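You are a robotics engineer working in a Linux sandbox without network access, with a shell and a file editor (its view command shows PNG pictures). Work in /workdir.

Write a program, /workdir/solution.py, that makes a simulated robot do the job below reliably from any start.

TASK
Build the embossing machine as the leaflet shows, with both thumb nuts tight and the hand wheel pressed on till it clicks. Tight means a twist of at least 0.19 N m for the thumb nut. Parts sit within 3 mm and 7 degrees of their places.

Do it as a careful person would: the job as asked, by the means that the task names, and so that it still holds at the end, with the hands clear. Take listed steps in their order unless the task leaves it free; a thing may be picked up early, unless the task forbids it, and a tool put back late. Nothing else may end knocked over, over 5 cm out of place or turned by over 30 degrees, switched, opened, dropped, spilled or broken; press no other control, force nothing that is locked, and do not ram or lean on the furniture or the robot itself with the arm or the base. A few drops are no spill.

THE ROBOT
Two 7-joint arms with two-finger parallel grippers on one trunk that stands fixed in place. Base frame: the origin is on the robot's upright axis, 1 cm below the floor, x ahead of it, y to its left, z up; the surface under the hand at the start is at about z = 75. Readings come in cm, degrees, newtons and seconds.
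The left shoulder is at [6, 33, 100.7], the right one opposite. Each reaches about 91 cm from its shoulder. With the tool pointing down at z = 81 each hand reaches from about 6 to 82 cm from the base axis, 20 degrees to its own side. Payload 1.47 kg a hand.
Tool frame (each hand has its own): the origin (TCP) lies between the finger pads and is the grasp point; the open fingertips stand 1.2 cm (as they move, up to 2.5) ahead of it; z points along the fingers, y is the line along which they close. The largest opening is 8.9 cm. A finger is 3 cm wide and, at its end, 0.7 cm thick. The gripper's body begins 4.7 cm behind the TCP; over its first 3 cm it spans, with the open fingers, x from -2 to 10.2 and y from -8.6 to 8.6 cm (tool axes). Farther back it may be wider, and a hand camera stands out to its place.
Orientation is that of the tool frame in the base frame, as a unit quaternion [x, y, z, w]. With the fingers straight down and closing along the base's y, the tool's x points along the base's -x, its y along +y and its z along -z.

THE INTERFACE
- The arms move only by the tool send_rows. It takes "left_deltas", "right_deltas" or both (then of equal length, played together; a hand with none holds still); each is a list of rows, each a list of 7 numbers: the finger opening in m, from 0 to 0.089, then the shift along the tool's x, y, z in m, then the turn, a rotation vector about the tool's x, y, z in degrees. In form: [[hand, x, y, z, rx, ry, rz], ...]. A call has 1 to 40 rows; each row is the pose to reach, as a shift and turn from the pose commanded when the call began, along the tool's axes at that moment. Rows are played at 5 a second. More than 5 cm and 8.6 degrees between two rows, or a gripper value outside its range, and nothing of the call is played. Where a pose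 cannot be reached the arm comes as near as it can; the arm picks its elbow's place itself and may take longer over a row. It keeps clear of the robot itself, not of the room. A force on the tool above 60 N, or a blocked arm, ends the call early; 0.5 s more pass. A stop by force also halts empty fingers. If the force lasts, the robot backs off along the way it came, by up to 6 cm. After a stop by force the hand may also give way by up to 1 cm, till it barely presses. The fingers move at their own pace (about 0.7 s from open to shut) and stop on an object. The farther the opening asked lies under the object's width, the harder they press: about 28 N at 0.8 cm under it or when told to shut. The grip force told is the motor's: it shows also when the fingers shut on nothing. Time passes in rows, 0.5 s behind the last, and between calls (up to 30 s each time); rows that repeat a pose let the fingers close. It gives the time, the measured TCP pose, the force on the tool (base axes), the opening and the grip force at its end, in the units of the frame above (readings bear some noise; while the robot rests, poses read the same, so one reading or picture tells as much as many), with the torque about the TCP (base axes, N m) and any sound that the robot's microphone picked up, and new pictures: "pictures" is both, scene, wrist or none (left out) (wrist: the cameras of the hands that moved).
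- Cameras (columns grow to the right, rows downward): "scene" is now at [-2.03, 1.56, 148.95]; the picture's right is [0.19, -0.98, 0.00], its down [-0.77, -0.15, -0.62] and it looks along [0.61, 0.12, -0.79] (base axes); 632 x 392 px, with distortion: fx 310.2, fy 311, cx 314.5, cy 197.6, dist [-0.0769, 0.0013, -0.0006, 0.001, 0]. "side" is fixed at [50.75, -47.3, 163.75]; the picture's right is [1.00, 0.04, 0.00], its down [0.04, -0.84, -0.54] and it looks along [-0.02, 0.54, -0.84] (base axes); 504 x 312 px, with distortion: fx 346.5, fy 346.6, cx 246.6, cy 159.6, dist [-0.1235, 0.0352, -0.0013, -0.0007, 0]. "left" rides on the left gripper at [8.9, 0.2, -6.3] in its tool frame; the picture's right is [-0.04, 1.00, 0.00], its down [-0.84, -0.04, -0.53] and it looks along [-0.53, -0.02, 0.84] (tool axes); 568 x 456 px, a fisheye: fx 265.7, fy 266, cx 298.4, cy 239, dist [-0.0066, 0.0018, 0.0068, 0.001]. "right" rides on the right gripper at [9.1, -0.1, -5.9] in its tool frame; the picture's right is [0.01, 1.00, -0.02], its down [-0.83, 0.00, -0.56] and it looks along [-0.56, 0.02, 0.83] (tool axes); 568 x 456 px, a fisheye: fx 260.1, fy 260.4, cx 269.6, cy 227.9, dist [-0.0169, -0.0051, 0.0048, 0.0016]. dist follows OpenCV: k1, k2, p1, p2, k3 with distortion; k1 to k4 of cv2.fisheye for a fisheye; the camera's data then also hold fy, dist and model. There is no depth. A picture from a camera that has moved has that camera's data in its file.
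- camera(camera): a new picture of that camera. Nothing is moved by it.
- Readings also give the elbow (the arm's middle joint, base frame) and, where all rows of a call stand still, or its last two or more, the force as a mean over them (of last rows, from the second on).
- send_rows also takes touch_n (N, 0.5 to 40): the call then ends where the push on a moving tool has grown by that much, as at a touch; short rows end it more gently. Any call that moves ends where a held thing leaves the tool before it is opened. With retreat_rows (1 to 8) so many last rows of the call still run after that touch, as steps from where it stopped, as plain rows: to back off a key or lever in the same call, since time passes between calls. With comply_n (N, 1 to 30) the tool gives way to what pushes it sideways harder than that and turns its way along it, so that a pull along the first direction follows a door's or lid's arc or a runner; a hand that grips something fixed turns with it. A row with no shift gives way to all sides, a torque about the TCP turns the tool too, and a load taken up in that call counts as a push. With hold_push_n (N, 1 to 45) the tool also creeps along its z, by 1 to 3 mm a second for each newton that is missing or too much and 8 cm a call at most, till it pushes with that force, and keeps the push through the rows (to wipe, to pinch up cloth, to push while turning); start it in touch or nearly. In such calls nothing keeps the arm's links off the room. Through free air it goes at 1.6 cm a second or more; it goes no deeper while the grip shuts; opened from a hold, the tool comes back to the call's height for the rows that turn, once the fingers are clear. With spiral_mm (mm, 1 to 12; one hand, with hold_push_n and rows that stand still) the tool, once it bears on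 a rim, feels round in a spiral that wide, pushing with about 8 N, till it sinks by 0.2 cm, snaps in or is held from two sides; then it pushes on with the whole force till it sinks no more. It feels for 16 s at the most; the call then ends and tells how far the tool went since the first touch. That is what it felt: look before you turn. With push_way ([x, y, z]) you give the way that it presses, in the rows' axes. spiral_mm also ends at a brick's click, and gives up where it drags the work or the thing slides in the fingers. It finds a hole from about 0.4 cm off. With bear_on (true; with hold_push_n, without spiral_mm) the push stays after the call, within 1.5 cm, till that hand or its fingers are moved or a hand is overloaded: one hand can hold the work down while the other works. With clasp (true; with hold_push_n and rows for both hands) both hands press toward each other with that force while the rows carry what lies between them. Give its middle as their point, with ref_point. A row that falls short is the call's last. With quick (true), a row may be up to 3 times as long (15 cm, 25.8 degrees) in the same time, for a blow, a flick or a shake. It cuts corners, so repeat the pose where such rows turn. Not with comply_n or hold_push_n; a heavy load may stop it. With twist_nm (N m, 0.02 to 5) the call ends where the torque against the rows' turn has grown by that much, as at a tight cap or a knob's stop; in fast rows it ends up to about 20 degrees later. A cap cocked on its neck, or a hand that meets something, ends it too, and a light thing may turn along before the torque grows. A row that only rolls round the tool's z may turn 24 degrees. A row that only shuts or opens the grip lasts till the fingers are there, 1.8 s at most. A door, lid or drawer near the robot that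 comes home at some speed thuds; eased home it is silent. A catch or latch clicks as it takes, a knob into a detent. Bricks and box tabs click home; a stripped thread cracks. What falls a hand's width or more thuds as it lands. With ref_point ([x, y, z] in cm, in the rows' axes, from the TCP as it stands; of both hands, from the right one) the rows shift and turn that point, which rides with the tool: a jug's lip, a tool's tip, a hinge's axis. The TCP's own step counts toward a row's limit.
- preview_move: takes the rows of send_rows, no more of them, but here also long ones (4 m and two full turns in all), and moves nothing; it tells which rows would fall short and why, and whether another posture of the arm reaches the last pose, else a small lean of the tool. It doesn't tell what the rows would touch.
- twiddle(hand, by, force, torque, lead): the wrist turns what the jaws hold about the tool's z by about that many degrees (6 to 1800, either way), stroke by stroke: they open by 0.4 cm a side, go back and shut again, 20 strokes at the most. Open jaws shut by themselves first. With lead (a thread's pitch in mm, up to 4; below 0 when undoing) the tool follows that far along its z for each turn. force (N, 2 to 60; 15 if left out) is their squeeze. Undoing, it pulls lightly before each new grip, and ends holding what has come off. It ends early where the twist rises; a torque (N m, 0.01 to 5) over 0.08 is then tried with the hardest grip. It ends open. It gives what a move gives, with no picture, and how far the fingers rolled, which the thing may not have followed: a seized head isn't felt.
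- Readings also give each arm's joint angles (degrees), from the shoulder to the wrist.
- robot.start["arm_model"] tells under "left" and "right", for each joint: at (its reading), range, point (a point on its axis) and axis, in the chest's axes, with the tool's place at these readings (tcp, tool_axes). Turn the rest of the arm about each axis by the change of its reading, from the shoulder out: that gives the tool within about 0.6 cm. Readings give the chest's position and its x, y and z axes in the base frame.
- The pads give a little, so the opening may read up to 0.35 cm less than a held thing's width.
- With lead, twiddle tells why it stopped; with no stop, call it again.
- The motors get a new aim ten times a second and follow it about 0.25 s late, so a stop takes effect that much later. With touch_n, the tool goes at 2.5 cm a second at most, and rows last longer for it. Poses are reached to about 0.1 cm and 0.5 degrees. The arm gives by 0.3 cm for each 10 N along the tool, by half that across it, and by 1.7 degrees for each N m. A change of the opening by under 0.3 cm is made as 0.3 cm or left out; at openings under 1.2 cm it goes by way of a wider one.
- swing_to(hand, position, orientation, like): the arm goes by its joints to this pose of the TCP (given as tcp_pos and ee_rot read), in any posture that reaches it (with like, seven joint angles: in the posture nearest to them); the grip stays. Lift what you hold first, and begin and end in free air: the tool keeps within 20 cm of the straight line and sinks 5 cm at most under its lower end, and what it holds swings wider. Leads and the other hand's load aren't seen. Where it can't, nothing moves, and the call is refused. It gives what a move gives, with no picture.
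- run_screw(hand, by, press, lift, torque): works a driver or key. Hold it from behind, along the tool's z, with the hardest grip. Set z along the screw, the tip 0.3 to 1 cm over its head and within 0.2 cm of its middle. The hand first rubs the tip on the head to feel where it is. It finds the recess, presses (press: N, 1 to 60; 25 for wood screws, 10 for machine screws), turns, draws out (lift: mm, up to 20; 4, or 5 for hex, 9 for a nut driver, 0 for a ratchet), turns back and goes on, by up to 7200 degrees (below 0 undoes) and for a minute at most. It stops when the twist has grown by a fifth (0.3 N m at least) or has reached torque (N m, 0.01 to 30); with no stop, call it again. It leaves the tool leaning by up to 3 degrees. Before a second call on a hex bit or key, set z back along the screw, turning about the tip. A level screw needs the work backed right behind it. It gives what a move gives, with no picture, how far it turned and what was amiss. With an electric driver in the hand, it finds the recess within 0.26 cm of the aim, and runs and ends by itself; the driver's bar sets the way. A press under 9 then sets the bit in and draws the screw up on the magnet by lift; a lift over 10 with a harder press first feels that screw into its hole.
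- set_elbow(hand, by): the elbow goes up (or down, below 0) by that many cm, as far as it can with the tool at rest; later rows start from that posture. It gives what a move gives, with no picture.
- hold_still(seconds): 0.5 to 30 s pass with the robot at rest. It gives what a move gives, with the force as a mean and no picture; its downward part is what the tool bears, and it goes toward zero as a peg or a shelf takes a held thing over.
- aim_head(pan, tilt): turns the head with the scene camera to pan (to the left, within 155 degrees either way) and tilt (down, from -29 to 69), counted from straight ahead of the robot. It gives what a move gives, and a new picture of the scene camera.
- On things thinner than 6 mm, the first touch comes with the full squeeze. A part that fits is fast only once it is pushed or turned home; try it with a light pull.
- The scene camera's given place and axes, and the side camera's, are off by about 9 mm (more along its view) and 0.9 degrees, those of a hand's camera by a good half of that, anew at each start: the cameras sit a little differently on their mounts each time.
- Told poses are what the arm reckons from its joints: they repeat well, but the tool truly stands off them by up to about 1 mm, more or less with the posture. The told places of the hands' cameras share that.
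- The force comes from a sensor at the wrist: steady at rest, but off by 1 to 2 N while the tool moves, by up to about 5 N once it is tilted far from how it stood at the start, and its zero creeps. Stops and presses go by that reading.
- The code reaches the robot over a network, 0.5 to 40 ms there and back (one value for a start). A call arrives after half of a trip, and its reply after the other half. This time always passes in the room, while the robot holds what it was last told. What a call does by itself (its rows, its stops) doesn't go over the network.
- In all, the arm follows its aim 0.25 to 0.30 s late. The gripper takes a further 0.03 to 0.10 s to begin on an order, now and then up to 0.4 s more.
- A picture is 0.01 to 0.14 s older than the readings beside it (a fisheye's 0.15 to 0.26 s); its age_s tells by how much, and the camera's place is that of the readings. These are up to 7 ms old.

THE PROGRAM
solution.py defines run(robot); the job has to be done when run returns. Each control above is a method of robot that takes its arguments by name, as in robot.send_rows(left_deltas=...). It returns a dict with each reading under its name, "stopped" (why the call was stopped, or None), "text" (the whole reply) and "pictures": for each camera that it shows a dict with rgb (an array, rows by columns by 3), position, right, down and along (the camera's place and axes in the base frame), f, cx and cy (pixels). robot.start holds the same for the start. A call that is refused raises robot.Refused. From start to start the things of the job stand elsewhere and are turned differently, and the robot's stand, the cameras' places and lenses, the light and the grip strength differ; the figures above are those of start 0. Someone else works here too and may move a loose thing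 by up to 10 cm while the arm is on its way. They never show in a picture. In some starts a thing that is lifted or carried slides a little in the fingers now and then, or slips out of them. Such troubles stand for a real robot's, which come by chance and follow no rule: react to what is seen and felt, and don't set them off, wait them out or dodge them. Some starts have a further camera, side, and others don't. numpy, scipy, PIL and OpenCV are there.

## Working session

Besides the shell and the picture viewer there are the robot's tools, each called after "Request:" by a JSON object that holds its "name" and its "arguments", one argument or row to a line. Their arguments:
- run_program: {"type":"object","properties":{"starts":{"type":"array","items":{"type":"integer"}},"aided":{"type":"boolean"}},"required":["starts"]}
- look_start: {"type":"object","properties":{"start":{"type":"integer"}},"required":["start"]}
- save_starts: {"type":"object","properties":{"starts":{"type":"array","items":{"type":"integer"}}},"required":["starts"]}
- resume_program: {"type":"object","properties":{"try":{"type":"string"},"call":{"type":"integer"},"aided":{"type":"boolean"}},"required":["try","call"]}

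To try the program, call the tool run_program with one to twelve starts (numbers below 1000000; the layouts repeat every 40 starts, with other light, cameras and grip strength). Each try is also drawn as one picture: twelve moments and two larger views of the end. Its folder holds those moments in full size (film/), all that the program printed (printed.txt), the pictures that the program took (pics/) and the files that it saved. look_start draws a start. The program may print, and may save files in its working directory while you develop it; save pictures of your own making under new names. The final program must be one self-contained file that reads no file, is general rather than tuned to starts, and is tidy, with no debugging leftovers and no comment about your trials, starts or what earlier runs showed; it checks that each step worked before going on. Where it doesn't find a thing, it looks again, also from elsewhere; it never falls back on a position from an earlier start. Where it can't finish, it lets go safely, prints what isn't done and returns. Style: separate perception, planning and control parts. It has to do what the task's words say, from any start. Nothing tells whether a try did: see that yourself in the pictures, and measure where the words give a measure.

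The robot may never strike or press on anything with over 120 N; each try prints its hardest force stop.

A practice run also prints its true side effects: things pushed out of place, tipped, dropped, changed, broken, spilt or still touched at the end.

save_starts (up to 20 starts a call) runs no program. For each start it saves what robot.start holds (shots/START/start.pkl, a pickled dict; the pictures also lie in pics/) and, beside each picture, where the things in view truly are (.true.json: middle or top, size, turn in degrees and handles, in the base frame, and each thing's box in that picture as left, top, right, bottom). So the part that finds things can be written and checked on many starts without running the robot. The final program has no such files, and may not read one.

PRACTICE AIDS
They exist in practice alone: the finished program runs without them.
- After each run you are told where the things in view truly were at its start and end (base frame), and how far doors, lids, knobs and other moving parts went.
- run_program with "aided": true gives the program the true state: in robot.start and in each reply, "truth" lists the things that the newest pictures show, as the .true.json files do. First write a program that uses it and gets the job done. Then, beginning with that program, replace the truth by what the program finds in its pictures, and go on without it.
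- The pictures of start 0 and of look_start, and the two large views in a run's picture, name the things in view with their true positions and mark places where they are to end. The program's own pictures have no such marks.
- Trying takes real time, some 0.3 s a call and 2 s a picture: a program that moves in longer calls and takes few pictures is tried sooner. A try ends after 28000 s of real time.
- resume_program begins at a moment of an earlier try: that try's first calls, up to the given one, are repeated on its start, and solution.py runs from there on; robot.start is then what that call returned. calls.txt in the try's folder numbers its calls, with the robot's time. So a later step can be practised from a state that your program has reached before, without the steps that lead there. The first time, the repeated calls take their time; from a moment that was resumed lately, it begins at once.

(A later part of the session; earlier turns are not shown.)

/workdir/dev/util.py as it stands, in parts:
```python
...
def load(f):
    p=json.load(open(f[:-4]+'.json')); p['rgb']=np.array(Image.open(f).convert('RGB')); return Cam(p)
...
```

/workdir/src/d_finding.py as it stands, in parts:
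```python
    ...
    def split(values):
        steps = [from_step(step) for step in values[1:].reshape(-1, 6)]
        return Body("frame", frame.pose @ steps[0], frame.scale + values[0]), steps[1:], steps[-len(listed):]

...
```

```bash
cd /workdir && cat src/i_job.py
```

```text
# =====================================================================================================
# Control: taking parts and putting them down
# =====================================================================================================

TOUCH, PUSH, PULL = 4.0, 6.0, 12.0


class Handler:
    """Takes loose parts, puts them down, and slides the frame."""

    def __init__(self, bench):
        self.bench, self.world = bench, bench.world
        self.planner = Planner(self.world, {side: arm.reach for side, arm in bench.arms.items()})
        self.taken_from = None

    def sight_frame(self, views):
        """Fits the frame to the views anew. Returns whether they show it near its known place."""
        frame, support = refit_frame(self.world, views, self.world.frame.pose)
        note('frame', round(support, 2), to_step(inv(self.world.frame.pose) @ frame.pose), off_truth(frame))
        if support > FRAME_SEEN:
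            self.world.frame = frame
        return support > FRAME_SEEN

    def find_frame(self, arm):
        world = self.world
        frame, support = find_moved_frame(world, self.bench.views_of(arm, world.frame.middle, (24, 24), 25, 14.0))
        note('frame wide', round(support, 2), to_step(inv(world.frame.pose) @ frame.pose), off_truth(frame))
        if support < 0.8 * FRAME_SEEN:
            raise Trouble("the frame is not to be seen")
        world.frame = frame

    def sight(self, arm, part, views):
        """The part as the views show it. One that is no longer there is looked for later."""
        world = self.world
        if part is world.frame:
            if not self.sight_frame(views):
                self.find_frame(arm)
            if gap(part.pose, world.frame.pose)[0] > 1:
                raise Trouble("the frame has been moved")
            return world.frame
        world.loose.remove(part)
        seen, merit = refit_part(part, views, world)
        latest = best_fit([seen], views[-1:], LEVEL, (2,), world.things())[1]
        note('sight', part.kind, round(merit, 2), round(latest, 2), to_step(inv(part.pose) @ seen.pose), off_truth(seen))
        if merit < 0.8 * PART_SEEN or latest < 0.3 * PART_SEEN:
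            self.bench.lose(part.kind, part.middle)
            raise Trouble(f"the {part.kind} is not where it was")
        world.loose.append(seen)
        return seen

    def inspect(self, arm, part):
        """The part seen from close by, and the views of it."""
        views = self.bench.views_of(arm, part.middle, [14 + part.radius] * 2, 25)
        return self.sight(arm, part, views), views

    def close_on(self, arm, part, plan, views):
        """Brings the open fingers round the part and shuts them. Returns the part as last seen."""
        tool = part.pose @ plan.grasp.hold
        arm.grip = plan.opening
        self.bench.go(arm, [backed_off(tool, part), tool])
        part = self.sight(arm, part, views + [arm.look()])
        tool = part.pose @ plan.grasp.hold
        if gap(arm.pose, backed_off(tool, part))[0] > 2:
            self.bench.go(arm, [backed_off(tool, part), tool])
        if not arm.follow([backed_off(tool, part), tool @ shift(z=-0.3)], pace=0.4, touch_n=TOUCH, rest=2)["stopped"]:
            arm.move(tool, pace=0.15, touch_n=TOUCH, rest=2)
        if gap(arm.pose, tool)[0] > 0.3:
            arm.move(backed_off(arm.pose, part), pace=1.0)
            raise Trouble(f"the fingers met something on their way to the {part.kind}")
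        arm.set_grip(plan.grasp.width - 0.9)
        if not -0.5 < arm.opening - plan.grasp.width < 0.3:
            self.let_go(arm, part, plan.opening)
            raise Trouble(f"the fingers missed the {part.kind}")
        return part

    def pick(self, part, plan, views):
        arm = self.bench.arms[plan.side]
        part = self.close_on(arm, part, plan, views)
        self.world.loose.remove(part)
        self.taken_from = part.middle
        arm.load, arm.load_width = part.at(inv(plan.grasp.hold)), arm.opening
        way = [pose @ inv(part.pose) @ arm.pose for pose in way_out(part)]
        start, stopped = arm.pose, arm.follow(way, pace=0.5, touch_n=PULL, rest=1)["stopped"]
        self.check_hold(arm)
        if stopped:
            arm.move(start, pace=0.3, touch_n=PULL, rest=1)
            self.world.loose.append(arm.held)
            self.let_go(arm, part, plan.opening)
            raise Trouble(f"the {part.kind} is caught")
        return arm

    def holds(self, arm):
        """Whether the hand still has a load. One that it has lost is looked for later."""
        if arm.load and arm.opening < arm.load_width - 0.4:
            self.bench.lose(arm.load.kind, arm.pose[:3, 3], self.taken_from)
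            arm.load = None
        return arm.load is not None

    def check_hold(self, arm):
        if not self.holds(arm):
            raise Trouble("the part slipped out of the fingers")

    def sight_load(self, arm):
        """Sees how the part sits in the fingers. Returns the view, and whether it shows the part."""
        self.check_hold(arm)
        view = arm.look()
        load, support = refit_load(arm.load, [view], self.world.things())
        note('load', round(support, 2), to_step(inv(arm.load.pose) @ load.pose), off_truth(load.at(arm.pose @ load.pose)))
        if support > LOAD_SEEN:
            arm.load = load
            view.riders[-1] = arm.held
        return view, support > LOAD_SEEN

    def let_go(self, arm, part, opening=None):
        arm.set_grip(opening or arm.opening + 0.8)
        arm.load = None
        arm.move(backed_off(arm.pose, part), pace=0.7, rest=1)

    def put_down(self, arm, goal):
        tool = goal @ inv(arm.load.pose)
        self.bench.go(arm, [shift(z=2.0) @ tool, tool])
        self.sight_load(arm)
        if gap(tool, goal @ inv(arm.load.pose))[1] < 15:
            tool = goal @ inv(arm.load.pose)
        arm.follow([shift(z=1.0) @ tool, shift(z=-0.8) @ tool], pace=0.15, touch_n=TOUCH)
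        part = laid_flat(arm.held, arm.load.at(goal).probes[:, 2].min())
        self.world.loose.append(part)
        self.let_go(arm, part)

    def free_hands(self):
        """Puts down what the hands still hold: on a free spot, or else on what is right below."""
        for arm in self.bench.arms.values():
            if self.holds(arm):
                goal = self.planner.aside(arm.side, arm.held, inv(arm.load.pose), arm.load_width)
                if goal is not None:
                    self.put_down(arm, goal)
                else:
                    arm.move(shift(z=self.world.table - arm.pose[2, 3]) @ arm.pose, pace=0.3, touch_n=TOUCH)
                    self.world.loose.append(arm.held)
                    self.let_go(arm, arm.held)

    def fetch(self, seat):
        """Takes a part for the seat in a grasp in which it can go in. Returns the arm, and the part's place."""
        bench, planner = self.bench, self.planner
        for _ in range(5):
            bench.search(seat.kind)
            plans = [(part, planner.to_seat(part, seat, 5)) for part in self.world.loose if part.kind == seat.kind]
            part, plan = min(plans, key=lambda pair: pair[1].cost if pair[1] else 100 + tilt(pair[0].pose) - 50 * planner.can_take(pair[0]))
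            part, views = self.inspect(bench.arms[plan.side] if plan else bench.nearest_arm(part.middle), part)
            if plan := planner.to_seat(part, seat):
                return self.pick(part, plan, views), seat.poses[plan.goal]
            move = None
            if planner.can_take(part):
                move = planner.to_better_place(part, seat)
            elif other := planner.in_the_way(part):
                shunned, (part, views) = part.middle, self.inspect(bench.nearest_arm(other.middle), other)
                move = planner.to_spots(part, planner.free_spots(part, shunned))
            if not move:
                break
            self.put_down(self.pick(part, move[0], views), move[1])
        raise Trouble(f"there is no way to take the {seat.name} to its place")

    def slide_frame(self, goal):
        world, plan = self.world, self.planner.frame_slide(goal)
        if plan:
            arm = self.bench.arms[plan.side]
            frame = self.close_on(arm, world.frame, plan, [])
            hold = inv(frame.pose) @ arm.pose
            relief = shift(z=0.1 * (norm(hold[:2, 3]) < 3))
            arm.follow([relief @ between(frame.pose, goal, share) @ hold for share in np.linspace(0, 1, 11)] + [goal @ hold],
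                       pace=0.6, spin=2.5, rest=2)
            reached = arm.pose @ inv(hold)
            world.frame = frame.at(shift(*reached[:2, 3], world.table) @ turn("z", heading(reached)))
            self.let_go(arm, frame, plan.opening)
            if not self.sight_frame(self.bench.views_of(arm, world.frame.middle, [20], 30)):
                self.find_frame(arm)


# =====================================================================================================
# Control: fitting the parts
# =====================================================================================================

SNUG, TIGHT, HOLD_DOWN, HARDEST_PRESS = 0.12, 0.36, 8.0, 50.0
LIKELY, SURELY = 0.25, 0.4
IN_SEAT, ON_STUD = 0.45, 1.2


def nudges(kind):
    """The offsets at which a part is tried in turn. A platform's place is least sure along the feed."""
    offsets = grid(0.48, 0.12)[::-1, :2]
    return offsets[np.argsort(norm(offsets * (1.0, 0.55 if kind == "platform" else 1.05), axis=1), kind="stable")[:21]]


class Builder(Handler):
    """Fits the parts, one after the other."""

    def __init__(self, bench):
        super().__init__(bench)
        self.open_seats = leaflet_seats(self.world.scale)
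        self.tried_place, self.felt, self.cramped = None, False, False

    def station_frame(self, seat):
        """Slides the frame to where the arms reach the seat; up to the last nut one place serves for all."""
        count = max(1, sum(other.kind not in ("platform", "wheel") for other in self.open_seats))
        due, later = self.open_seats[:count], self.open_seats[count:]
        if seat.kind in ("long roller", "wheel") or self.planner.station_cost(self.world.frame.pose[None], [seat])[0] > 2.0:
            goal = self.planner.station(due, later)
            if goal is not None:
                self.slide_frame(goal)

    def tool_for(self, arm, place, offset=(0, 0, 0)):
        """The tool's pose that brings its load to a place in the frame."""
        return self.world.frame.pose @ shift(*offset) @ place @ inv(arm.load.pose)

    def shortfall(self, arm, place):
        """Where the held part is against its place, in the frame's axes."""
        return (inv(self.world.frame.pose) @ arm.held.pose)[:3, 3] - place[:3, 3]

    def line_up(self, arm, seat, place):
        """Carries the part to the start of its way in, and corrects its pose by the hand's camera."""
        searched = False
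        for looks in range(8):
            hover, home = self.tool_for(arm, place, seat.way[0]), self.tool_for(arm, place)
            if self.planner.room(home, arm.load_width, self.world.things()) < -0.1:
                raise Trouble("the part has shifted too far in the fingers")
            distance, angle = gap(arm.pose, hover)
            if distance > 7 or angle > 25 or not looks:
                self.bench.go(arm, [shift(z=2.5 if arm.reach.slack(shift(z=2.5) @ hover) > 1 else 0.5) @ hover, hover, home])
            else:
                arm.move(hover, pace=1.0, rest=2)
                if distance < 0.1 + 0.03 * looks and angle < 1.2 + 0.2 * looks:
                    return
            view, load_seen = self.sight_load(arm)
            if looks and not load_seen:
                raise Trouble("the part is not seen in the fingers")
            if not self.sight_frame([view]) and not searched:
                searched = True
                self.find_frame(arm)
        raise Trouble("the part can't be lined up")

    def lower(self, arm, seat, place):
        """Lowers the part until it bears; where it catches on the way, tries again a little aside."""
        way = np.vstack([seat.way, (0, 0, -0.5)])
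        height, leeway = way[0, 2], self.world.scale * (1.0 if seat.kind == "nut" else 0.33)
        for x, y in nudges(seat.kind):
            if x or y:
                arm.move(shift(z=0.4) @ arm.pose, pace=0.3, rest=1)
                height = self.shortfall(arm, place)[2]
            here = [np.interp(-height, -way[:, 2], column) for column in way.T]
            offsets = np.vstack([here, way[way[:, 2] < height]]) + (x, y, 0)
            arm.move(self.tool_for(arm, place, offsets[0]), pace=0.2, rest=2)
            arm.follow([self.tool_for(arm, place, offset) for offset in offsets[1:]], pace=0.18, touch_n=PUSH, rest=1)
            note('lower', f'({x:g}, {y:g})', self.shortfall(arm, place))
            self.check_hold(arm)
            if self.shortfall(arm, place)[2] < leeway:
                return True
        self.withdraw(arm, seat, place)
        return False

    def withdraw(self, arm, seat, place):
        """Draws a part that did not go in straight back."""
        outward = np.eye(3)[seat.way[0].argmax()]
        distance = (seat.way[0] - self.shortfall(arm, place)) @ outward
        if arm.move(shift(*self.world.frame.pose[:3, :3] @ outward * distance) @ arm.pose, pace=0.4, touch_n=PULL, rest=1)["stopped"]:
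            self.check_hold(arm)
            self.let_go(arm, arm.held)
            raise Trouble(f"the {seat.name} does not come out again")

    # ----- the thumb nuts

    def past_handle(self, arm):
        """How far, within half a turn, the fingers at the nut have rolled past the bridge's handle."""
        x, y = self.world.frame.pose[:2, :2] @ (STUD - HANDLE)
        return (np.degrees(np.arctan2(y, x)) - heading(arm.pose) - 90) % 180

    def grip_nut(self, arm, flats, latest):
        """Winds the wrist back above the nut and grips two flats, with the fingers at most so far past the handle."""
        nut = self.world.fitted[-1]
        width, yaw = NUT_WIDTH * nut.scale, heading(arm.pose) + wrap(flats - heading(arm.pose), NUT_FLAT)
        above = shift(*nut.pose[:3, 3]) @ shift(z=1.02 + finger_tip(width) + 1.7) @ turn("z", yaw + 180) @ TOOL_DOWN
        arm.grip = width + 0.7
        arm.move(above, pace=0.9, rest=1)
        backs = arm.roll_left(-1) // NUT_FLAT * NUT_FLAT - NUT_FLAT * np.arange(4)
        back = next(back for back in backs if 42 <= (self.past_handle(arm) - back) % 180 <= latest)
        arm.roll(-back, 22)
        above = above @ turn("z", -back)
        arm.follow([above, shift(z=-1.7) @ above], pace=0.4, touch_n=TOUCH, rest=2)
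        if above[2, 3] - arm.pose[2, 3] > 1.4:
            arm.set_grip(width - 0.9)
        if not -0.5 < arm.opening - width < 0.35:
            raise Trouble("the fingers missed the nut")

    def stroke(self, arm, flats, tightening):
        """Turns the nut by one stroke and lets go of it. Returns whether the twist stopped the wrist.

        For tightening the hand presses down, so that the frame does not turn along.
        """
        short = tightening or self.cramped
        self.grip_nut(arm, flats, 88 if short else 138)
        start, past = arm.pose, self.past_handle(arm)
        if tightening:
            reply = arm.roll(40, 2, wait=4, hold_push_n=HOLD_DOWN, twist_nm=TIGHT)
        else:
            ends = [end for end in range(135, 450, NUT_FLAT) if end % 180 and end - past < arm.roll_left(1)]
            reply = arm.roll(ends[0 if short else -1] - past, 18, hold_push_n=3.0, twist_nm=SNUG)
        stopped = "torque" in (reply["stopped"] or "") and start[2, 3] - arm.pose[2, 3] < 0.6
        note('stroke', int(tightening), round(past), round(self.past_handle(arm)), to_step(inv(start) @ arm.pose)[:3], arm.joints[[2, 6]], arm.opening, arm.force, stopped)
        arm.set_grip(arm.opening + 0.35)
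        arm.move(shift(z=1.7) @ arm.pose, pace=0.9, rest=1)
        return stopped

    def turn_down(self, arm):
        """Runs the nut down, then tightens it until it has stopped the wrist twice more.

        If a stop proves false, the fingers have met the bridge's handle, and from then on they keep beside it.
        """
        world, stops, flats = self.world, 0, heading(self.world.fitted[-1].pose)
        for _ in range(45):
            stopped, before = self.stroke(arm, flats, stops > 0), world.frame.pose
            flats = heading(arm.pose)
            if (stops or stopped) and not self.sight_frame(views := [arm.look()]):
                frame, support = find_moved_frame(world, views)
                world.frame = frame if support > FRAME_SEEN else world.frame
            if stops and not stopped:
                stopped = gap(before, world.frame.pose)[1] > 20
                self.cramped |= not stopped
            stops = stops + 1 if stopped else 0
            if stops == 3:
                return
        raise Trouble("the nut does not tighten")

    def fasten(self, seat):
        """Screws down the nut that sits on its stud."""
        world, nut = self.world, self.world.fitted[-1]
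        tools = [shift(z=5.5) @ nut.pose @ turn("z", yaw) @ TOOL_DOWN for yaw in range(0, 360, NUT_FLAT)]

        def effort(arm, tool):
            return arm.reach.posture([tool, shift(z=-2.0) @ tool])[1] + np.dot(gap(arm.pose, tool), (0.05, 0.01))

        arm, tool = min(itertools.product(self.bench.arms.values(), tools), key=lambda pair: effort(*pair))
        arm.grip = opening = NUT_WIDTH * nut.scale + 0.7
        self.bench.go(arm, [tool, shift(z=-2.0) @ tool])
        try:
            self.turn_down(arm)
        finally:
            arm.set_grip(opening)
            arm.move(shift(z=tool[2, 3] + 1.0 - arm.pose[2, 3]) @ arm.pose, pace=0.7, rest=1)
        self.tried_place = shift(*seat.poses[0][:3, 3]) @ turn("z", heading(arm.pose) - heading(world.frame.pose))

    # ----- the hand wheel

    def slide_on(self, arm, seat, place):
        """Slides the wheel onto its shaft as far as its catch."""
        for y, z in nudges(seat.kind):
            depth = min(self.shortfall(arm, place)[0] + 0.4, seat.way[0, 0])
            arm.move(self.tool_for(arm, place, (depth, y, z)), pace=0.2, rest=2)
            arm.move(self.tool_for(arm, place, (-0.6, y, z)), pace=0.1, touch_n=PUSH, rest=1)
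            note('slide on', f'({y:g}, {z:g})', self.shortfall(arm, place))
            self.check_hold(arm)
            if self.shortfall(arm, place)[0] < 0.8:
                return True
        return False

    def squeeze(self, arm, brace):
        """Presses both hands toward each other along the shaft until the wheel clicks, and eases off again."""
        def step(distance):
            link.call("send_rows", **{
                f"{hand.side}_deltas": hand.rows([shift(*sense * share * distance * along) @ hand.pose for share in (0.5, 1, 1, 1)])
                for hand, sense in ((arm, -1), (brace, 1))})

        link, along, steps = self.bench.link, self.world.frame.pose[:3, 0], 0
        idle = arm.force @ along
        while not link.clicked and steps < 25 and arm.force @ along - idle < HARDEST_PRESS:
            step(0.1)
            steps += 1
            note('squeeze', arm.force @ self.world.frame.pose[:3, :3], carry(inv(self.world.frame.pose), [arm.held.pose[:3, 3], brace.pose[:3, 3]]).ravel(), link.reply.get("heard"))
        for _ in range(steps):
            if arm.force @ along - idle > 2.0:
                step(-0.1)
        return link.clicked

    def press_on(self, arm, seat, place):
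        """Presses the wheel onto the lower roller's shaft, while the other hand backs the shaft's far end."""
        bench, brace, scale = self.bench, self.bench.other(arm), self.world.scale
        clear, close = (self.world.frame.pose @ bracing(scale, distance) for distance in (1.5, 0.15))
        brace.grip = SHUT
        bench.parked.discard(brace)
        bench.travel(brace, [clear, close])
        brace.move(close, pace=0.15, touch_n=3.0, rest=1)
        bench.link.clicked = False
        clicked = self.slide_on(arm, seat, place) and self.squeeze(arm, brace)
        brace.move(clear @ inv(close) @ brace.pose, pace=0.5)
        if not clicked:
            self.withdraw(arm, seat, place)
        return clicked

    # ----- one step of the leaflet

    def insert(self, arm, seat, place):
        if seat.kind == "wheel":
            return self.press_on(arm, seat, place)
        return self.lower(arm, seat, place)

    def fit(self, seat):
        """Brings a part into its seat and lets go of it."""
        self.station_frame(seat)
        arm, place = self.fetch(seat)
        self.tried_place, self.felt = place, False
        for _ in range(2):
            self.line_up(arm, seat, place)
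            checkpoint(self, seat.name + ' hover', arm.side, place)
            if self.insert(arm, seat, place):
                self.felt = True
                self.let_go(arm, arm.held)
                return
        raise Trouble(f"the {seat.name} does not go in")

    def sits(self, seat, leeway):
        """Looks whether a part sits in the seat, and takes note of it. One that was felt to go in may show less clearly."""
        bench, world = self.bench, self.world
        world.built.pop(seat.name, None)
        part = Body(seat.kind, self.tried_place, world.scale)
        target, way_in = carry(world.frame.pose, part.middle), np.diag(seat.way[0])[seat.way[0].argmax()]
        arm = min(bench.arms.values(), key=lambda hand: norm(hand.pose[:3, 3] - target))
        views = [arm.look()] if self.felt and norm(arm.pose[:3, 3] - target) < 10 else []
        for thorough in ((False, True) if views else (True,)):
            if thorough:
                views += bench.views_of(arm, target, [14 + part.radius] * 2, 30)
            if not self.sight_frame(views) and thorough:
                self.find_frame(arm)
            due = part.at(world.frame.pose @ part.pose)
            seen, merit = find_seated(due, world.frame.pose[:3, :3] @ way_in, views, [world.frame] + world.fitted)
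            note('sits', round(merit, 2), (seen.middle - due.middle) @ world.frame.pose[:3, :3], to_step(inv(due.pose) @ seen.pose)[3:], off_truth(due))
            if merit > (LIKELY if self.felt else SURELY):
                world.loose = [other for other in world.loose if not overlap(seen, other)]
                off = inv(due.pose) @ seen.pose
                if norm(seen.middle - due.middle) < leeway and tilt(off) < (8 if part.radius < 3 else 5):
                    world.built[seat.name] = part.at(part.pose @ turn("z", heading(off) if seat.kind == "nut" else 0))
                    return True
                if thorough:
                    world.loose.append(seen)
        if self.felt:
            bench.lose(seat.kind, target)
        return False

    def complete(self, seat):
        """Does one step of the leaflet, going on from wherever an earlier attempt ended."""
        checkpoint(self, seat.name)
        self.free_hands()
        leeway = ON_STUD if seat.kind == "nut" else IN_SEAT
        unpressed = seat.kind == "wheel" and not self.felt
        if self.tried_place is None or not self.sits(seat, 0.0 if unpressed else leeway):
            self.fit(seat)
            if not self.sits(seat, leeway):
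                raise Trouble("the part is not seen in its seat")
        if seat.kind == "nut":
            self.fasten(seat)
            if not self.sits(seat, IN_SEAT):
                raise Trouble("the nut is not seen down on the bridge")

    def draw_back(self):
        """Slides the machine away from the table's edge, if it stands too near it."""
        goal = self.planner.station([], [])
        if goal is not None:
            self.slide_frame(goal)

    def build(self):
        while self.open_seats and persist(self.open_seats[0].name, lambda: self.complete(self.open_seats[0]), 8):
            self.open_seats, self.tried_place = self.open_seats[1:], None
        persist("letting go", self.free_hands, 3)
        checkpoint(self, 'built')
        persist("drawing the machine back", self.draw_back, 2)


def run(robot):
    bench, undone = Bench(robot), leaflet_seats(1.0)
    if persist("looking at the table", bench.survey, 3):
        builder = Builder(bench)
        builder.build()
        undone = builder.open_seats
    for arm in bench.arms.values():
        persist("clearing the hands", lambda: bench.park(arm), 3)
    print("Not done: " + ", ".join(seat.name for seat in undone) if undone else "The machine is built.")
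```

```bash
cd /workdir && cat dev/log.py dev/build.sh dev/resume.sh dev/sum.sh dev/lg.sh dev/p1.py dev/go.sh
```

```text
import pickle as _pk, time as _time
np.set_printoptions(precision=2, suppress=True, linewidth=200)
_VIEWS = []
_init = View.__init__
def _logged(self, picture, tool=None, opening=None, mount_error=None):
    _init(self, picture, tool, opening, mount_error)
    p = dict(picture); p['rgb'] = cv2.imencode('.png', np.asarray(picture['rgb'], np.uint8))[1]
    self.number = len(_VIEWS); _VIEWS.append(0)
    with open('views.pkl', 'ab') as f: _pk.dump(dict(picture=p, tool=tool, opening=opening, err=mount_error, tag=_TAG[0], truth=_TRUTH[0], state=_state()), f)
View.__init__ = _logged
_TAG = ['']; _TRUTH = [None]; _N = [0]
_call = Link.call
def _lc(self, control, **a):
    _N[0] += 1
    try: r = _call(self, control, **a)
    except Trouble as e:
        with open('log.txt', 'a') as f: f.write(f'#{_N[0]} {e}\n')
        raise
    if 'truth' in r and r.get('pictures'): _TRUTH[0] = r['truth']
    side = a.get('hand') or a.get('camera') or ('left' if 'left_deltas' in a else 'right')
    if control == 'camera': _TAG[0] = side
    with open('log.txt', 'a') as f:
        o = {k: (round(v, 2) if isinstance(v, float) else v) for k, v in a.items() if not k.endswith('deltas') and k not in ('position', 'orientation', 'like', 'hand')}
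        f.write(f"#{_N[0]} t={r.get('time')} {control} {side} n={len(a.get(side + '_deltas', []))} {o} ")
        if side + '_tcp_pos' in r and control != 'camera':
            f.write(f"p={r[side + '_tcp_pos']} F={r.get(side + '_mean force', r[side + '_contact_force'])} M={r[side + '_ft_torque']} w={r[side + '_grip_width']}/{r[side + '_grip_force']} q={[round(q) for q in r[side + '_joint angles']]}")
        if control == 'camera': f.write(f'view {len(_VIEWS)}')
        extra = [l for l in r['text'].split('\n') if not l.startswith(('left_', 'right_', 'chest', 'head pan', 'time', 'left joints', 'right joints', 'pictures'))]
        f.write(f" {extra if extra else ''}\n")
    return r
Link.call = _lc
def note(*a):
    with open('log.txt', 'a') as f: print('>>', *a, file=f)

_B = [None]; _binit = Bench.__init__
def _bi(self, robot): _binit(self, robot); _B[0] = self
Bench.__init__ = _bi
def _state():
    B = _B[0]; b = lambda x: x and (x.kind, x.pose, x.scale)
    if not B or not B.world: return None
    w = B.world
    return dict(frame=b(w.frame), leaflet=b(w.leaflet), boards=[b(x) for x in w.boards], loose=[b(x) for x in w.loose], built={k: b(x) for k, x in w.built.items()}, edge=w.edge, table=w.table,
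                arms={s: dict(mount_error=a.mount_error, grip=a.grip, load=b(a.load), load_width=getattr(a, 'load_width', 0)) for s, a in B.arms.items()}, parked=[a.side for a in B.parked], model=B.link.robot.start['arm_model'])
def checkpoint(builder, name, *extra):
    note('=====', name, 'call', _N[0], 'cpu', round(_time.process_time()))
    with open(f'state_{_N[0]}.pkl', 'wb') as f: _pk.dump(dict(_state(), extra=extra, name=name), f)
_NM = {'platform': 'feed platform', 'bridge': 'top bridge', 'wheel': 'hand wheel', 'nut': 'thumb nut', 'block': 'bearing block', 'frame': 'embosser frame'}
def off_truth(b):
    T = [t for t in _TRUTH[0] or [] if t['name'] == _NM.get(b.kind, b.kind)]
    if not T: return ''
    t = min(T, key=lambda t: norm(b.middle - t['centre']))
    return f"true-est {(np.array(t['centre']) - b.middle) @ _B[0].world.frame.pose[:3, :3]} yaw {wrap(t['yaw'] - heading(b.pose), 90):.1f} tilt {t['tilt']}"
#!/bin/bash
cd /workdir; cat src/[a-j]_*.py dev/log.py "$@" > solution.py; python -m pyflakes solution.py 2>/dev/null; python -c "import solution"
#!/bin/bash
# dev/resume.sh run call script : build a solution.py that restores the state and runs script's go(builder, *extra)
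cd /workdir; python - "$1" "$2" > /tmp/restore.py <<'P'
import sys,base64,zlib
d=base64.b64encode(zlib.compress(open(f'runs/{sys.argv[1]}/state_{sys.argv[2]}.pkl','rb').read()))
print(f'''
def run(robot):
    import base64, zlib
    d = _pk.loads(zlib.decompress(base64.b64decode({d!r}))); _N[0] = {sys.argv[2]} + 1
    robot.start.update(robot.hold_still(seconds=0.5)); robot.start['arm_model'] = d['model']
    bench = Bench(robot); w = bench.world = World(Body(*d['frame']), Body(*d['leaflet']))
    w.boards = [Body(*x) for x in d['boards']]; w.loose = [Body(*x) for x in d['loose']]; w.built = {{k: Body(*x) for k, x in d['built'].items()}}; w.edge = d['edge']; w.table = d['table']
    for s, a in d['arms'].items():
        bench.arms[s].__dict__.update(a); bench.arms[s].load = a['load'] and Body(*a['load'])
    bench.parked = {{bench.arms[s] for s in d['parked']}}
    B = Builder(bench); B.open_seats = [s for s in B.open_seats if s.name not in w.built or s.name == d['name']]
    go(B, *d['extra'])
''')
P
dev/build.sh /tmp/restore.py $3
#!/bin/bash
# dev/sum.sh NNN : troubles of a batch
for d in /workdir/runs/$1_*; do echo "$(basename $d): $(grep -c '^#' $d/log.txt) calls, nudges $(grep -E '>> (lower|slide on)' $d/log.txt | grep -vc '(0, 0)'), $(sed 's/; the commanded.*//; s/(the readings.*//' $d/printed.txt | uniq -c | sed 's/^ *1 //; s/^ *//' | cut -c1-${2:-170} | tr '\n' '|')"; done
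#!/bin/bash
# dev/lg.sh run from to [regex] [width]
awk -v a=$2 -v b=$3 '/^#/{n=substr($1,2)+0} n>=a && n<=b' /workdir/runs/$1/log.txt | grep -E "${4:-.}" | sed -E 's/  */ /g; s/ t=[0-9.None]*//; s/send_rows //; s/n=0 \{.camera[^}]*\} //; s/\[.taken.\]//; s/ M=\[[^]]*\]//; s/: the force on the tool changed by as much as was asked.*/ touch/; s/; the commanded.*//; s/ \{\}//; s/true-est/e/' | cut -c1-${5:-200}
from collections import Counter
def why(P,side,part,g):
    tool=part.pose@g.hold; ob=P.world.things(but=part); r=P.reaches[side]
    if np.degrees(np.arccos(-tool[2,2]))>62: return 'lean'
    if r.slack(tool)<.4: return 'slack'
    op=min(g.width+.7,8.9)
    if P.room(tool,op,[])<=.1: return 'table'
    for o in ob:
        if P.room(tool,op,[o])<=.1: return o.kind
    if P.room(tool,op,[part])<=.03: return 'self'
    c=P.picking(side,part,g)
    return 'ok%d'%round(tilt(tool)) if np.isfinite(c[0]) else 'posture' if c[1] else 'way'
ims=[]
for n in sys.argv[1:]:
    w=unpack(pickle.load(open(f'dev/worlds/{n}.pkl','rb'))); P=Planner(w,reaches_of(int(n))); seats=leaflet_seats(w.scale); t0=time.time()
    print(n,'F',w.frame.pose[:2,3].round(),round(heading(w.frame.pose)),end=' ')
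    for i,seat in enumerate(seats):
        if i==0 or i>8:
            k=9 if i==0 else i+1; g=P.station(seats[i:k],seats[k:])
            if g is not None:
                tr=P.frame_slide(g); print('<->',g[:2,3].round(),round(heading(g)),P.station_cost(np.array([w.frame.pose,g]),seats[i:k]).round(1),'m%.1f'%w.inside_edge(carry(g,w.scale*w.frame.shape.solids[0])).min(),tr and tr.side[0],end=' ')
                if tr: w.frame=w.frame.at(g)
        s=seat.kind[:2]; plans=[]
        for k in range(4):
            parts=[p for p in w.loose if p.kind==seat.kind]
            if not parts: s+=' none'; parts=[Body(seat.kind,np.eye(4),w.scale)]; w.loose+=parts; p=parts[0]; break
            plans=[(p,t) for p in parts if (t:=P.to_seat(p,seat))]
            if plans: break
            p=max(parts,key=P.can_take)
            if P.can_take(p): q,r=p,P.to_better_place(p,seat)
            else: q=P.in_the_way(p); r=q and P.to_spots(q,P.free_spots(q,p.middle))
            if not r: break
            t,goal=r; w.loose.remove(q); w.loose.append(q.at(goal if tilt(goal)<5 or q.kind=='wheel' else set_on(q,np.r_[q.at(goal).middle[:2],w.ground(q.at(goal).middle[None])],turn('z',heading(goal))))); s+=f'[{"" if q is p else q.kind[:2]}{t.side[0]}{t.cost:.0f}{"t" if tilt(goal)>5 else ""}]'
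            if q is p: p=w.loose[-1]
        if plans:
            p,t=min(plans,key=lambda x:x[1].cost); s+=f' {t.side[0].upper()}{t.cost:.0f}'; gl=t.goal
        else:
            s+=' FAIL'; gl=0; print('\n',seat.name,p.middle.round(1),round(tilt(p.pose),1),'table',round(w.table,2),'spots',[s[:2].round().tolist() for s in P.free_spots(p)]); ims.append(topview(w,P))
            for side in P.reaches:
                print('  pick',side,dict(Counter(why(P,side,p,g) for g in moving_grasps(p.kind,p.scale))))
                print('  seat',side,dict(Counter(why(P.without(p),side,p.at(w.frame.pose@seat.poses[0]),g) for g in seating_grasps(p.kind,p.scale))))
        w.loose.remove(p); w.built[seat.name]=p.at(seat.poses[gl]); print(s,end=', ',flush=True)
    print(f'{time.time()-t0:.0f}s')
if ims: save(tile(ims,2))
#!/bin/bash
# dev/go.sh script [args]: run a dev script on top of src
export OMP_NUM_THREADS=1 OPENBLAS_NUM_THREADS=1; cd /workdir; s=$1; shift; t=/tmp/go_$$.py
cat src/[a-j]_*.py dev/viz.py $s > $t; python $t "$@"; r=$?; cp $t /tmp/go_last.py; rm $t; exit $r
```

```bash
cd /workdir && dev/build.sh && python dev/lint.py solution.py | grep -v "unused local"; time dev/go.sh dev/p1.py 0 1 2 3 4 5 10 11 14 15 17 2>&1 | tail -40 | cut -c1-220
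```

```text
unused: []
attrs? {'SWIVELS', 'SOLVED'}
0 F [63. 19.] -129 <-> [50. 13.] -129 [7.2 0. ] m5.2 l lo L0, bl L2, bl R2, sh L0, bl R2, bl[r0] L2, br L0, nu L1, nu R0, pl R1, pl R1, wh L1, 5s
1 F [71.  9.] -118 <-> [61.  5.] -83 [17.8  0. ] m-0.5 l lo L0, bl R3, bl R4, sh L0, bl[r1] L2, bl[r1] R2, br L1, nu R1, nu[plr7][r8] R1, pl[r1] L2, <-> [63.  6.] -83 [0. 0.] m1.7 l pl R1, wh R1, 6s
2 F [ 57. -13.] -122 lo R0, bl R2, bl R4, sh L0, bl[r0] R2, bl[r1] L3, br R0, nu R0, nu R0, pl R1, pl R1, wh R1, 4s
3 F [73.  7.] -104 <-> [58.  3.] -99 [100.   0.] m0.9 l lo L0, bl R2, bl R2, sh L0, bl R2, bl R2, br L0, nu R0, nu R0, pl R3, pl R2, <-> [59.  3.] -99 [0. 0.] m1.9 l wh R1, 3s
4 F [57.  3.] -43 lo L0, bl R2, bl R2, sh L0, bl R3, bl[r1] R2, br L0, nu R0, nu R0, <-> [55.  2.] -43 [1.3 0. ] m5.7 l pl L1, pl R2, wh R1, 4s
5 F [55. 19.] -24 <-> [49. 13.] -29 [4.1 0. ] m1.0 l lo L0, bl L2, bl L2, sh L0, bl R2, bl R2, br L0, nu R1, nu R1, pl L2, pl R2, <-> [50. 14.] -39 [0. 0.] m2.2 l wh R1, 4s
10 F [72. 10.] -78 <-> [62.  4.] -73 [63.1  0.3] m-1.2 l lo L0, bl R3, bl R3, sh L0, bl[r0] L2, bl[r0] L2, br L0, nu R0, nu[r7] R0, <-> [62. 11.] -133 [6.9 2.2] m-1.3 l pl[r4] L3, <-> [65. 11.] -113 [0.5 0. ] m1.0 l pl R
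11 F [71.  3.] -101 <-> [62. -2.] -91 [67.1  0. ] m-1.3 r lo L0, bl R2, bl R2, sh L2, bl R4, bl[r1] L3, br L2, nu R0, nu R0, <-> [65.  0.] -141 [11.6  0.8] m-0.7 l pl[r3] R2, <-> [67.  1.] -111 [0. 0.] m1.7 l pl R7, wh R
14 F [65. 22.] -52 <-> [53. 14.] -77 [7.2 0.2] m-0.6 l lo L0, bl R3, bl R3, sh L0, bl R3, 
 upper bearing block at the wheel end [55.8  2.9 75.2] 90.0 table 74.57 spots [[54.0, -4.0], [58.0, 0.0], [52.0, 3.0], [62.0, -6.0], [56.0, -10.0], [46.0, 24.0], [56.0, -16.0], [60.0, 6.0]]
  pick left {'lean': 654, 'table': 140, 'fittings board': 9, 'short roller': 2, 'long roller': 4, 'slack': 40, 'posture': 2, 'ok15': 2, 'frame': 15, 'ok0': 2}
  seat left {'ok3': 2, 'ok8': 2, 'ok13': 2}
  pick right {'lean': 654, 'table': 142, 'fittings board': 11, 'short roller': 2, 'long roller': 4, 'slack': 36, 'ok30': 2, 'ok15': 2, 'frame': 15, 'ok0': 2}
  seat right {'ok3': 2, 'ok8': 2, 'ok13': 2}
bl FAIL, br L1, nu R3, nu R3, <-> [56. 15.] -137 [2.9 0. ] m0.9 l pl L1, pl L7, <-> [57. 16.] -137 [0. 0.] m2.1 l wh R3, 16s
15 F [ 70. -21.] -52 <-> [ 64. -21.] -52 [4.  3.6] m2.1 r lo R4, bl R2, bl R4, sh R4, bl[r3] R2, bl[r1] R2, br R9, nu R1, nu R1, pl R1, pl R2, wh R1, 4s
17 F [73. -9.] -118 <-> [62. -6.] -118 [82.7  0. ] m3.8 r lo L0, bl R2, bl R2, sh L0, bl R5, bl[r0] R2, br L5, nu R0, nu R0, pl R1, pl R1, wh R1, 3s
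real	1m0.164s
user	0m59.987s
sys	0m0.163s
```

```bash
cd /workdir && ls shots | tr '\n' ' '; python - <<'E'
import json,glob
from collections import Counter
for d in sorted(glob.glob('shots/*'),key=lambda x:int(x.split('/')[1])):
    seen={}
    for f in glob.glob(d+'/**/*.true.json',recursive=True):
        T=json.load(open(f))
        T=T if isinstance(T,list) else T.get('things',T)
        for t in T:
            seen[(t['name'],tuple(t['centre']))]=t
    odd=[(t['name'],t['centre'],t.get('tilt')) for t in seen.values() if abs(t.get('tilt',0))>3]
    if odd: print(d,odd)
E
cat dev/fake.py | head -40
```

```text
0 1 10 11 12 13 14 15 16 17 18 19 2 20 21 22 23 24 25 26 27 28 29 3 30 31 32 33 34 35 36 37 38 39 4 5 6 7 8 9 shots/0 [('long roller', [42.2, 40.1, 77.6], 90), ('short roller', [48.6, 41.1, 77.6], 90), ('hand wheel', [54.0, -9.0, 78.8], 93)]
shots/1 [('long roller', [62.3, 38.9, 76.5], 90), ('short roller', [68.4, 39.5, 76.5], 90), ('top bridge', [77.5, 30.9, 75.9], 7), ('hand wheel', [72.0, -10.1, 77.6], 93)]
shots/2 [('long roller', [54.4, 11.5, 77.1], 90), ('short roller', [61.0, 10.5, 77.1], 90), ('top bridge', [68.3, 1.4, 76.6], 8), ('hand wheel', [48.1, -37.2, 78.3], 93)]
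shots/3 [('long roller', [57.2, 30.5, 77.2], 90), ('short roller', [64.1, 31.8, 77.2], 90), ('hand wheel', [65.5, -15.9, 78.5], 93)]
shots/4 [('long roller', [51.7, 30.6, 77.5], 90), ('short roller', [58.5, 31.0, 77.5], 90), ('feed platform', [61.8, -14.8, 77.1], 5), ('hand wheel', [52.9, -20.0, 78.7], 93)]
shots/5 [('long roller', [42.8, 43.2, 76.8], 90), ('short roller', [49.0, 43.9, 76.8], 90), ('top bridge', [58.5, 37.4, 76.3], 8), ('feed platform', [76.7, -17.5, 76.4], 5), ('hand wheel', [61.8, -3.1, 77.9], 93)]
shots/6 [('long roller', [45.6, 22.8, 77.2], 90), ('short roller', [51.2, 25.7, 77.2], 90), ('feed platform', [66.5, -9.0, 76.8], 5), ('hand wheel', [57.4, -14.4, 78.4], 93)]
shots/7 [('long roller', [50.3, 41.3, 75.6], 90), ('short roller', [56.1, 38.8, 75.6], 90), ('top bridge', [58.1, 30.0, 75.1], 8), ('feed platform', [69.1, -23.4, 75.2], 5), ('hand wheel', [53.1, -12.1, 76.7], 93)]
shots/8 [('long roller', [59.2, 32.7, 77.1], 90), ('short roller', [65.2, 34.5, 77.1], 90), ('feed platform', [75.8, -7.4, 76.7], 5), ('hand wheel', [70.0, -14.4, 78.2], 93)]
shots/9 [('long roller', [50.2, 30.9, 76.4], 90), ('short roller', [54.5, 36.3, 76.4], 90), ('hand wheel', [61.6, -11.3, 77.6], 93)]
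shots/10 [('long roller', [60.3, 34.3, 77.0], 90), ('short roller', [67.2, 35.0, 77.0], 90), ('hand wheel', [72.9, -12.0, 78.2], 93)]
shots/11 [('long roller', [65.6, 27.6, 76.1], 90), ('short roller', [72.5, 26.7, 76.1], 90), ('top bridge', [77.3, 21.1, 76.0], 8), ('hand wheel', [70.1, -18.1, 77.4], 93)]
shots/12 [('long roller', [48.7, 33.2, 77.1], 90), ('short roller', [55.1, 33.2, 77.0], 85), ('hand wheel', [64.3, -12.1, 78.2], 93)]
shots/13 [('long roller', [61.7, 10.8, 77.4], 90), ('short roller', [67.9, 13.3, 77.4], 90), ('hand wheel', [54.3, -34.3, 78.6], 93)]
shots/14 [('long roller', [49.0, 49.4, 77.0], 90), ('short roller', [55.3, 50.2, 77.0], 90), ('top bridge', [65.6, 52.3, 76.9], 13), ('bearing block', [55.4, 3.3, 75.0], 90), ('hand wheel', [64.2, 0.3, 78.1], 92)]
shots/15 [('long roller', [71.1, 8.0, 77.3], 90), ('short roller', [76.3, 4.8, 77.3], 90), ('hand wheel', [61.4, -46.0, 78.5], 93)]
shots/16 [('long roller', [62.9, 25.9, 76.3], 90), ('short roller', [68.6, 22.8, 76.3], 90), ('top bridge', [71.3, 14.3, 76.1], 8), ('hand wheel', [55.3, -26.8, 77.5], 93)]
shots/17 [('long roller', [67.2, 17.3, 77.7], 90), ('short roller', [74.1, 15.8, 77.7], 90), ('top bridge', [81.2, 7.5, 77.5], 8), ('hand wheel', [62.3, -29.2, 79.0], 93)]
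shots/18 [('long roller', [54.8, 36.1, 75.8], 90), ('short roller', [61.3, 37.2, 75.8], 90), ('hand wheel', [68.2, -13.4, 77.0], 93)]
shots/19 [('long roller', [53.2, 23.5, 76.3], 90), ('short roller', [60.3, 24.3, 76.3], 90), ('feed platform', [65.7, -40.7, 75.9], 5), ('hand wheel', [53.7, -22.9, 77.5], 93)]
shots/20 [('long roller', [53.2, 14.3, 77.2], 90), ('short roller', [59.5, 17.0, 77.2], 90), ('hand wheel', [50.5, -31.3, 78.4], 93)]
shots/21 [('long roller', [65.0, 24.5, 76.2], 90), ('short roller', [71.3, 22.9, 76.2], 90), ('top bridge', [77.5, 13.3, 75.8], 8), ('hand wheel', [63.1, -23.4, 77.4], 92)]
shots/22 [('long roller', [57.7, 30.0, 75.9], 90), ('short roller', [63.8, 30.0, 75.9], 90), ('hand wheel', [63.8, -19.2, 77.0], 92)]
shots/23 [('long roller', [67.2, 24.2, 77.8], 90), ('short roller', [74.3, 25.0, 77.8], 90), ('hand wheel', [66.3, -20.8, 79.1], 93)]
shots/24 [('long roller', [57.9, 11.0, 76.4], 90), ('short roller', [64.9, 10.4, 76.4], 90), ('top bridge', [72.7, 0.5, 75.7], 8), ('hand wheel', [55.5, -33.8, 77.6], 93)]
shots/25 [('long roller', [62.2, 26.5, 76.0], 90), ('short roller', [68.9, 28.8, 76.0], 90), ('top bridge', [77.9, 32.7, 75.9], 9), ('hand wheel', [66.4, -23.1, 77.3], 93)]
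shots/26 [('long roller', [73.2, 7.8, 76.1], 90), ('short roller', [79.1, 5.3, 76.1], 90), ('hand wheel', [63.2, -39.0, 77.3], 92)]
shots/27 [('long roller', [54.2, 21.5, 76.5], 90), ('short roller', [60.7, 21.2, 76.5], 90), ('hand wheel', [52.9, -26.9, 77.7], 92)]
shots/28 [('long roller', [61.5, 33.7, 77.1], 90), ('short roller', [67.9, 33.9, 77.1], 90), ('hand wheel', [63.3, -13.7, 78.2], 92)]
shots/29 [('long roller', [51.2, 34.1, 76.2], 90), ('short roller', [57.6, 34.1, 76.2], 90), ('hand wheel', [58.6, -13.3, 77.4], 92)]
shots/30 [('long roller', [51.9, 18.4, 76.8], 90), ('short roller', [58.9, 18.1, 76.8], 90), ('hand wheel', [46.7, -28.0, 78.1], 93)]
shots/31 [('long roller', [64.9, 22.2, 77.5], 90), ('short roller', [71.2, 22.4, 77.5], 90), ('feed platform', [66.3, -40.4, 77.2], 5), ('hand wheel', [55.3, -27.0, 78.7], 92)]
shots/32 [('long roller', [50.3, 27.4, 77.2], 90), ('short roller', [57.4, 27.7, 77.2], 90), ('hand wheel', [58.2, -23.8, 78.5], 93)]
shots/33 [('long roller', [56.4, 26.3, 77.2], 90), ('short roller', [63.2, 25.8, 77.2], 90), ('hand wheel', [52.6, -18.6, 78.5], 93)]
shots/34 [('long roller', [62.3, 23.2, 77.3], 90), ('short roller', [68.6, 22.5, 77.3], 90), ('hand wheel', [62.5, -29.0, 78.5], 92)]
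shots/35 [('long roller', [55.0, 41.0, 76.7], 90), ('short roller', [61.7, 42.7, 76.7], 90), ('feed platform', [73.3, 0.4, 76.3], 5), ('hand wheel', [64.1, -5.0, 78.0], 93)]
shots/36 [('long roller', [56.6, 34.5, 77.7], 90), ('short roller', [63.3, 36.6, 77.7], 90), ('hand wheel', [63.0, -11.0, 78.9], 93)]
shots/37 [('long roller', [57.1, 23.0, 76.8], 90), ('short roller', [63.6, 21.8, 76.8], 90), ('top bridge', [71.0, 13.2, 76.5], 10), ('feed platform', [72.4, -25.6, 76.5], 5), ('feed platform', [72.2, -39.9, 76.5], 5), ('hand wheel', [62.3, -27.3, 78.0], 93)]
shots/38 [('long roller', [62.1, 22.4, 76.6], 90), ('short roller', [68.7, 21.5, 76.6], 90), ('hand wheel', [64.6, -29.9, 77.8], 93)]
shots/39 [('long roller', [57.3, 44.0, 77.2], 90), ('short roller', [63.3, 46.2, 77.2], 90), ('hand wheel', [66.6, -3.7, 78.3], 93)]
class Fake:
    """kinematics only"""
    class Refused(Exception): pass
    def __init__(self,n):
        self.start=pickle.load(open(f'/workdir/shots/{n}/start.pkl','rb')); self.start['truth']=truth(n)
        self.r=dict(self.start); self.r['stopped']=None; self.r['text']=''
        l=Link(self); self.arms={s:Arm(l,s) for s in ('left','right')}
        self.P={s:a.pose for s,a in self.arms.items()}; self.Q={s:a.joints for s,a in self.arms.items()}; self.low=1e9
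    def put(self,s,P,q=None):
        q,ok=self.arms[s].reach.solve(P,[self.Q[s] if q is None else q])
        if not ok[0] or abs(q[0][6])>175: print('UNREACHED',s,P[:3,3],q)
        self.P[s]=P; self.Q[s]=q[0]; self.low=min(self.low,P[2,3])
        self.r=dict(self.r); self.r[s+'_tcp_pos']=P[:3,3].round(2).tolist(); self.r[s+'_ee_rot']=Rotation.from_matrix(P[:3,:3]).as_quat().tolist(); self.r[s+'_joint angles']=q[0].tolist()
    def send_rows(self,**a):
        for s in ('left','right'):
            P0=self.P[s]
            for row in a.get(s+'_deltas',[]):
                P=P0@from_step(np.r_[np.array(row[1:4])*100,row[4:]]); d,an=gap(self.P[s],P)
                if d>5 or an>8.6: raise self.Refused('row too long')
                self.put(s,P)
        return self.r
    def swing_to(self,hand,position,orientation,like):
        P=shift(*position); P[:3,:3]=Rotation.from_quat(orientation).as_matrix(); self.put(hand,P,like); return self.r
    def camera(self,camera): return self.r
    def aim_head(self,pan,tilt): return self.r
```

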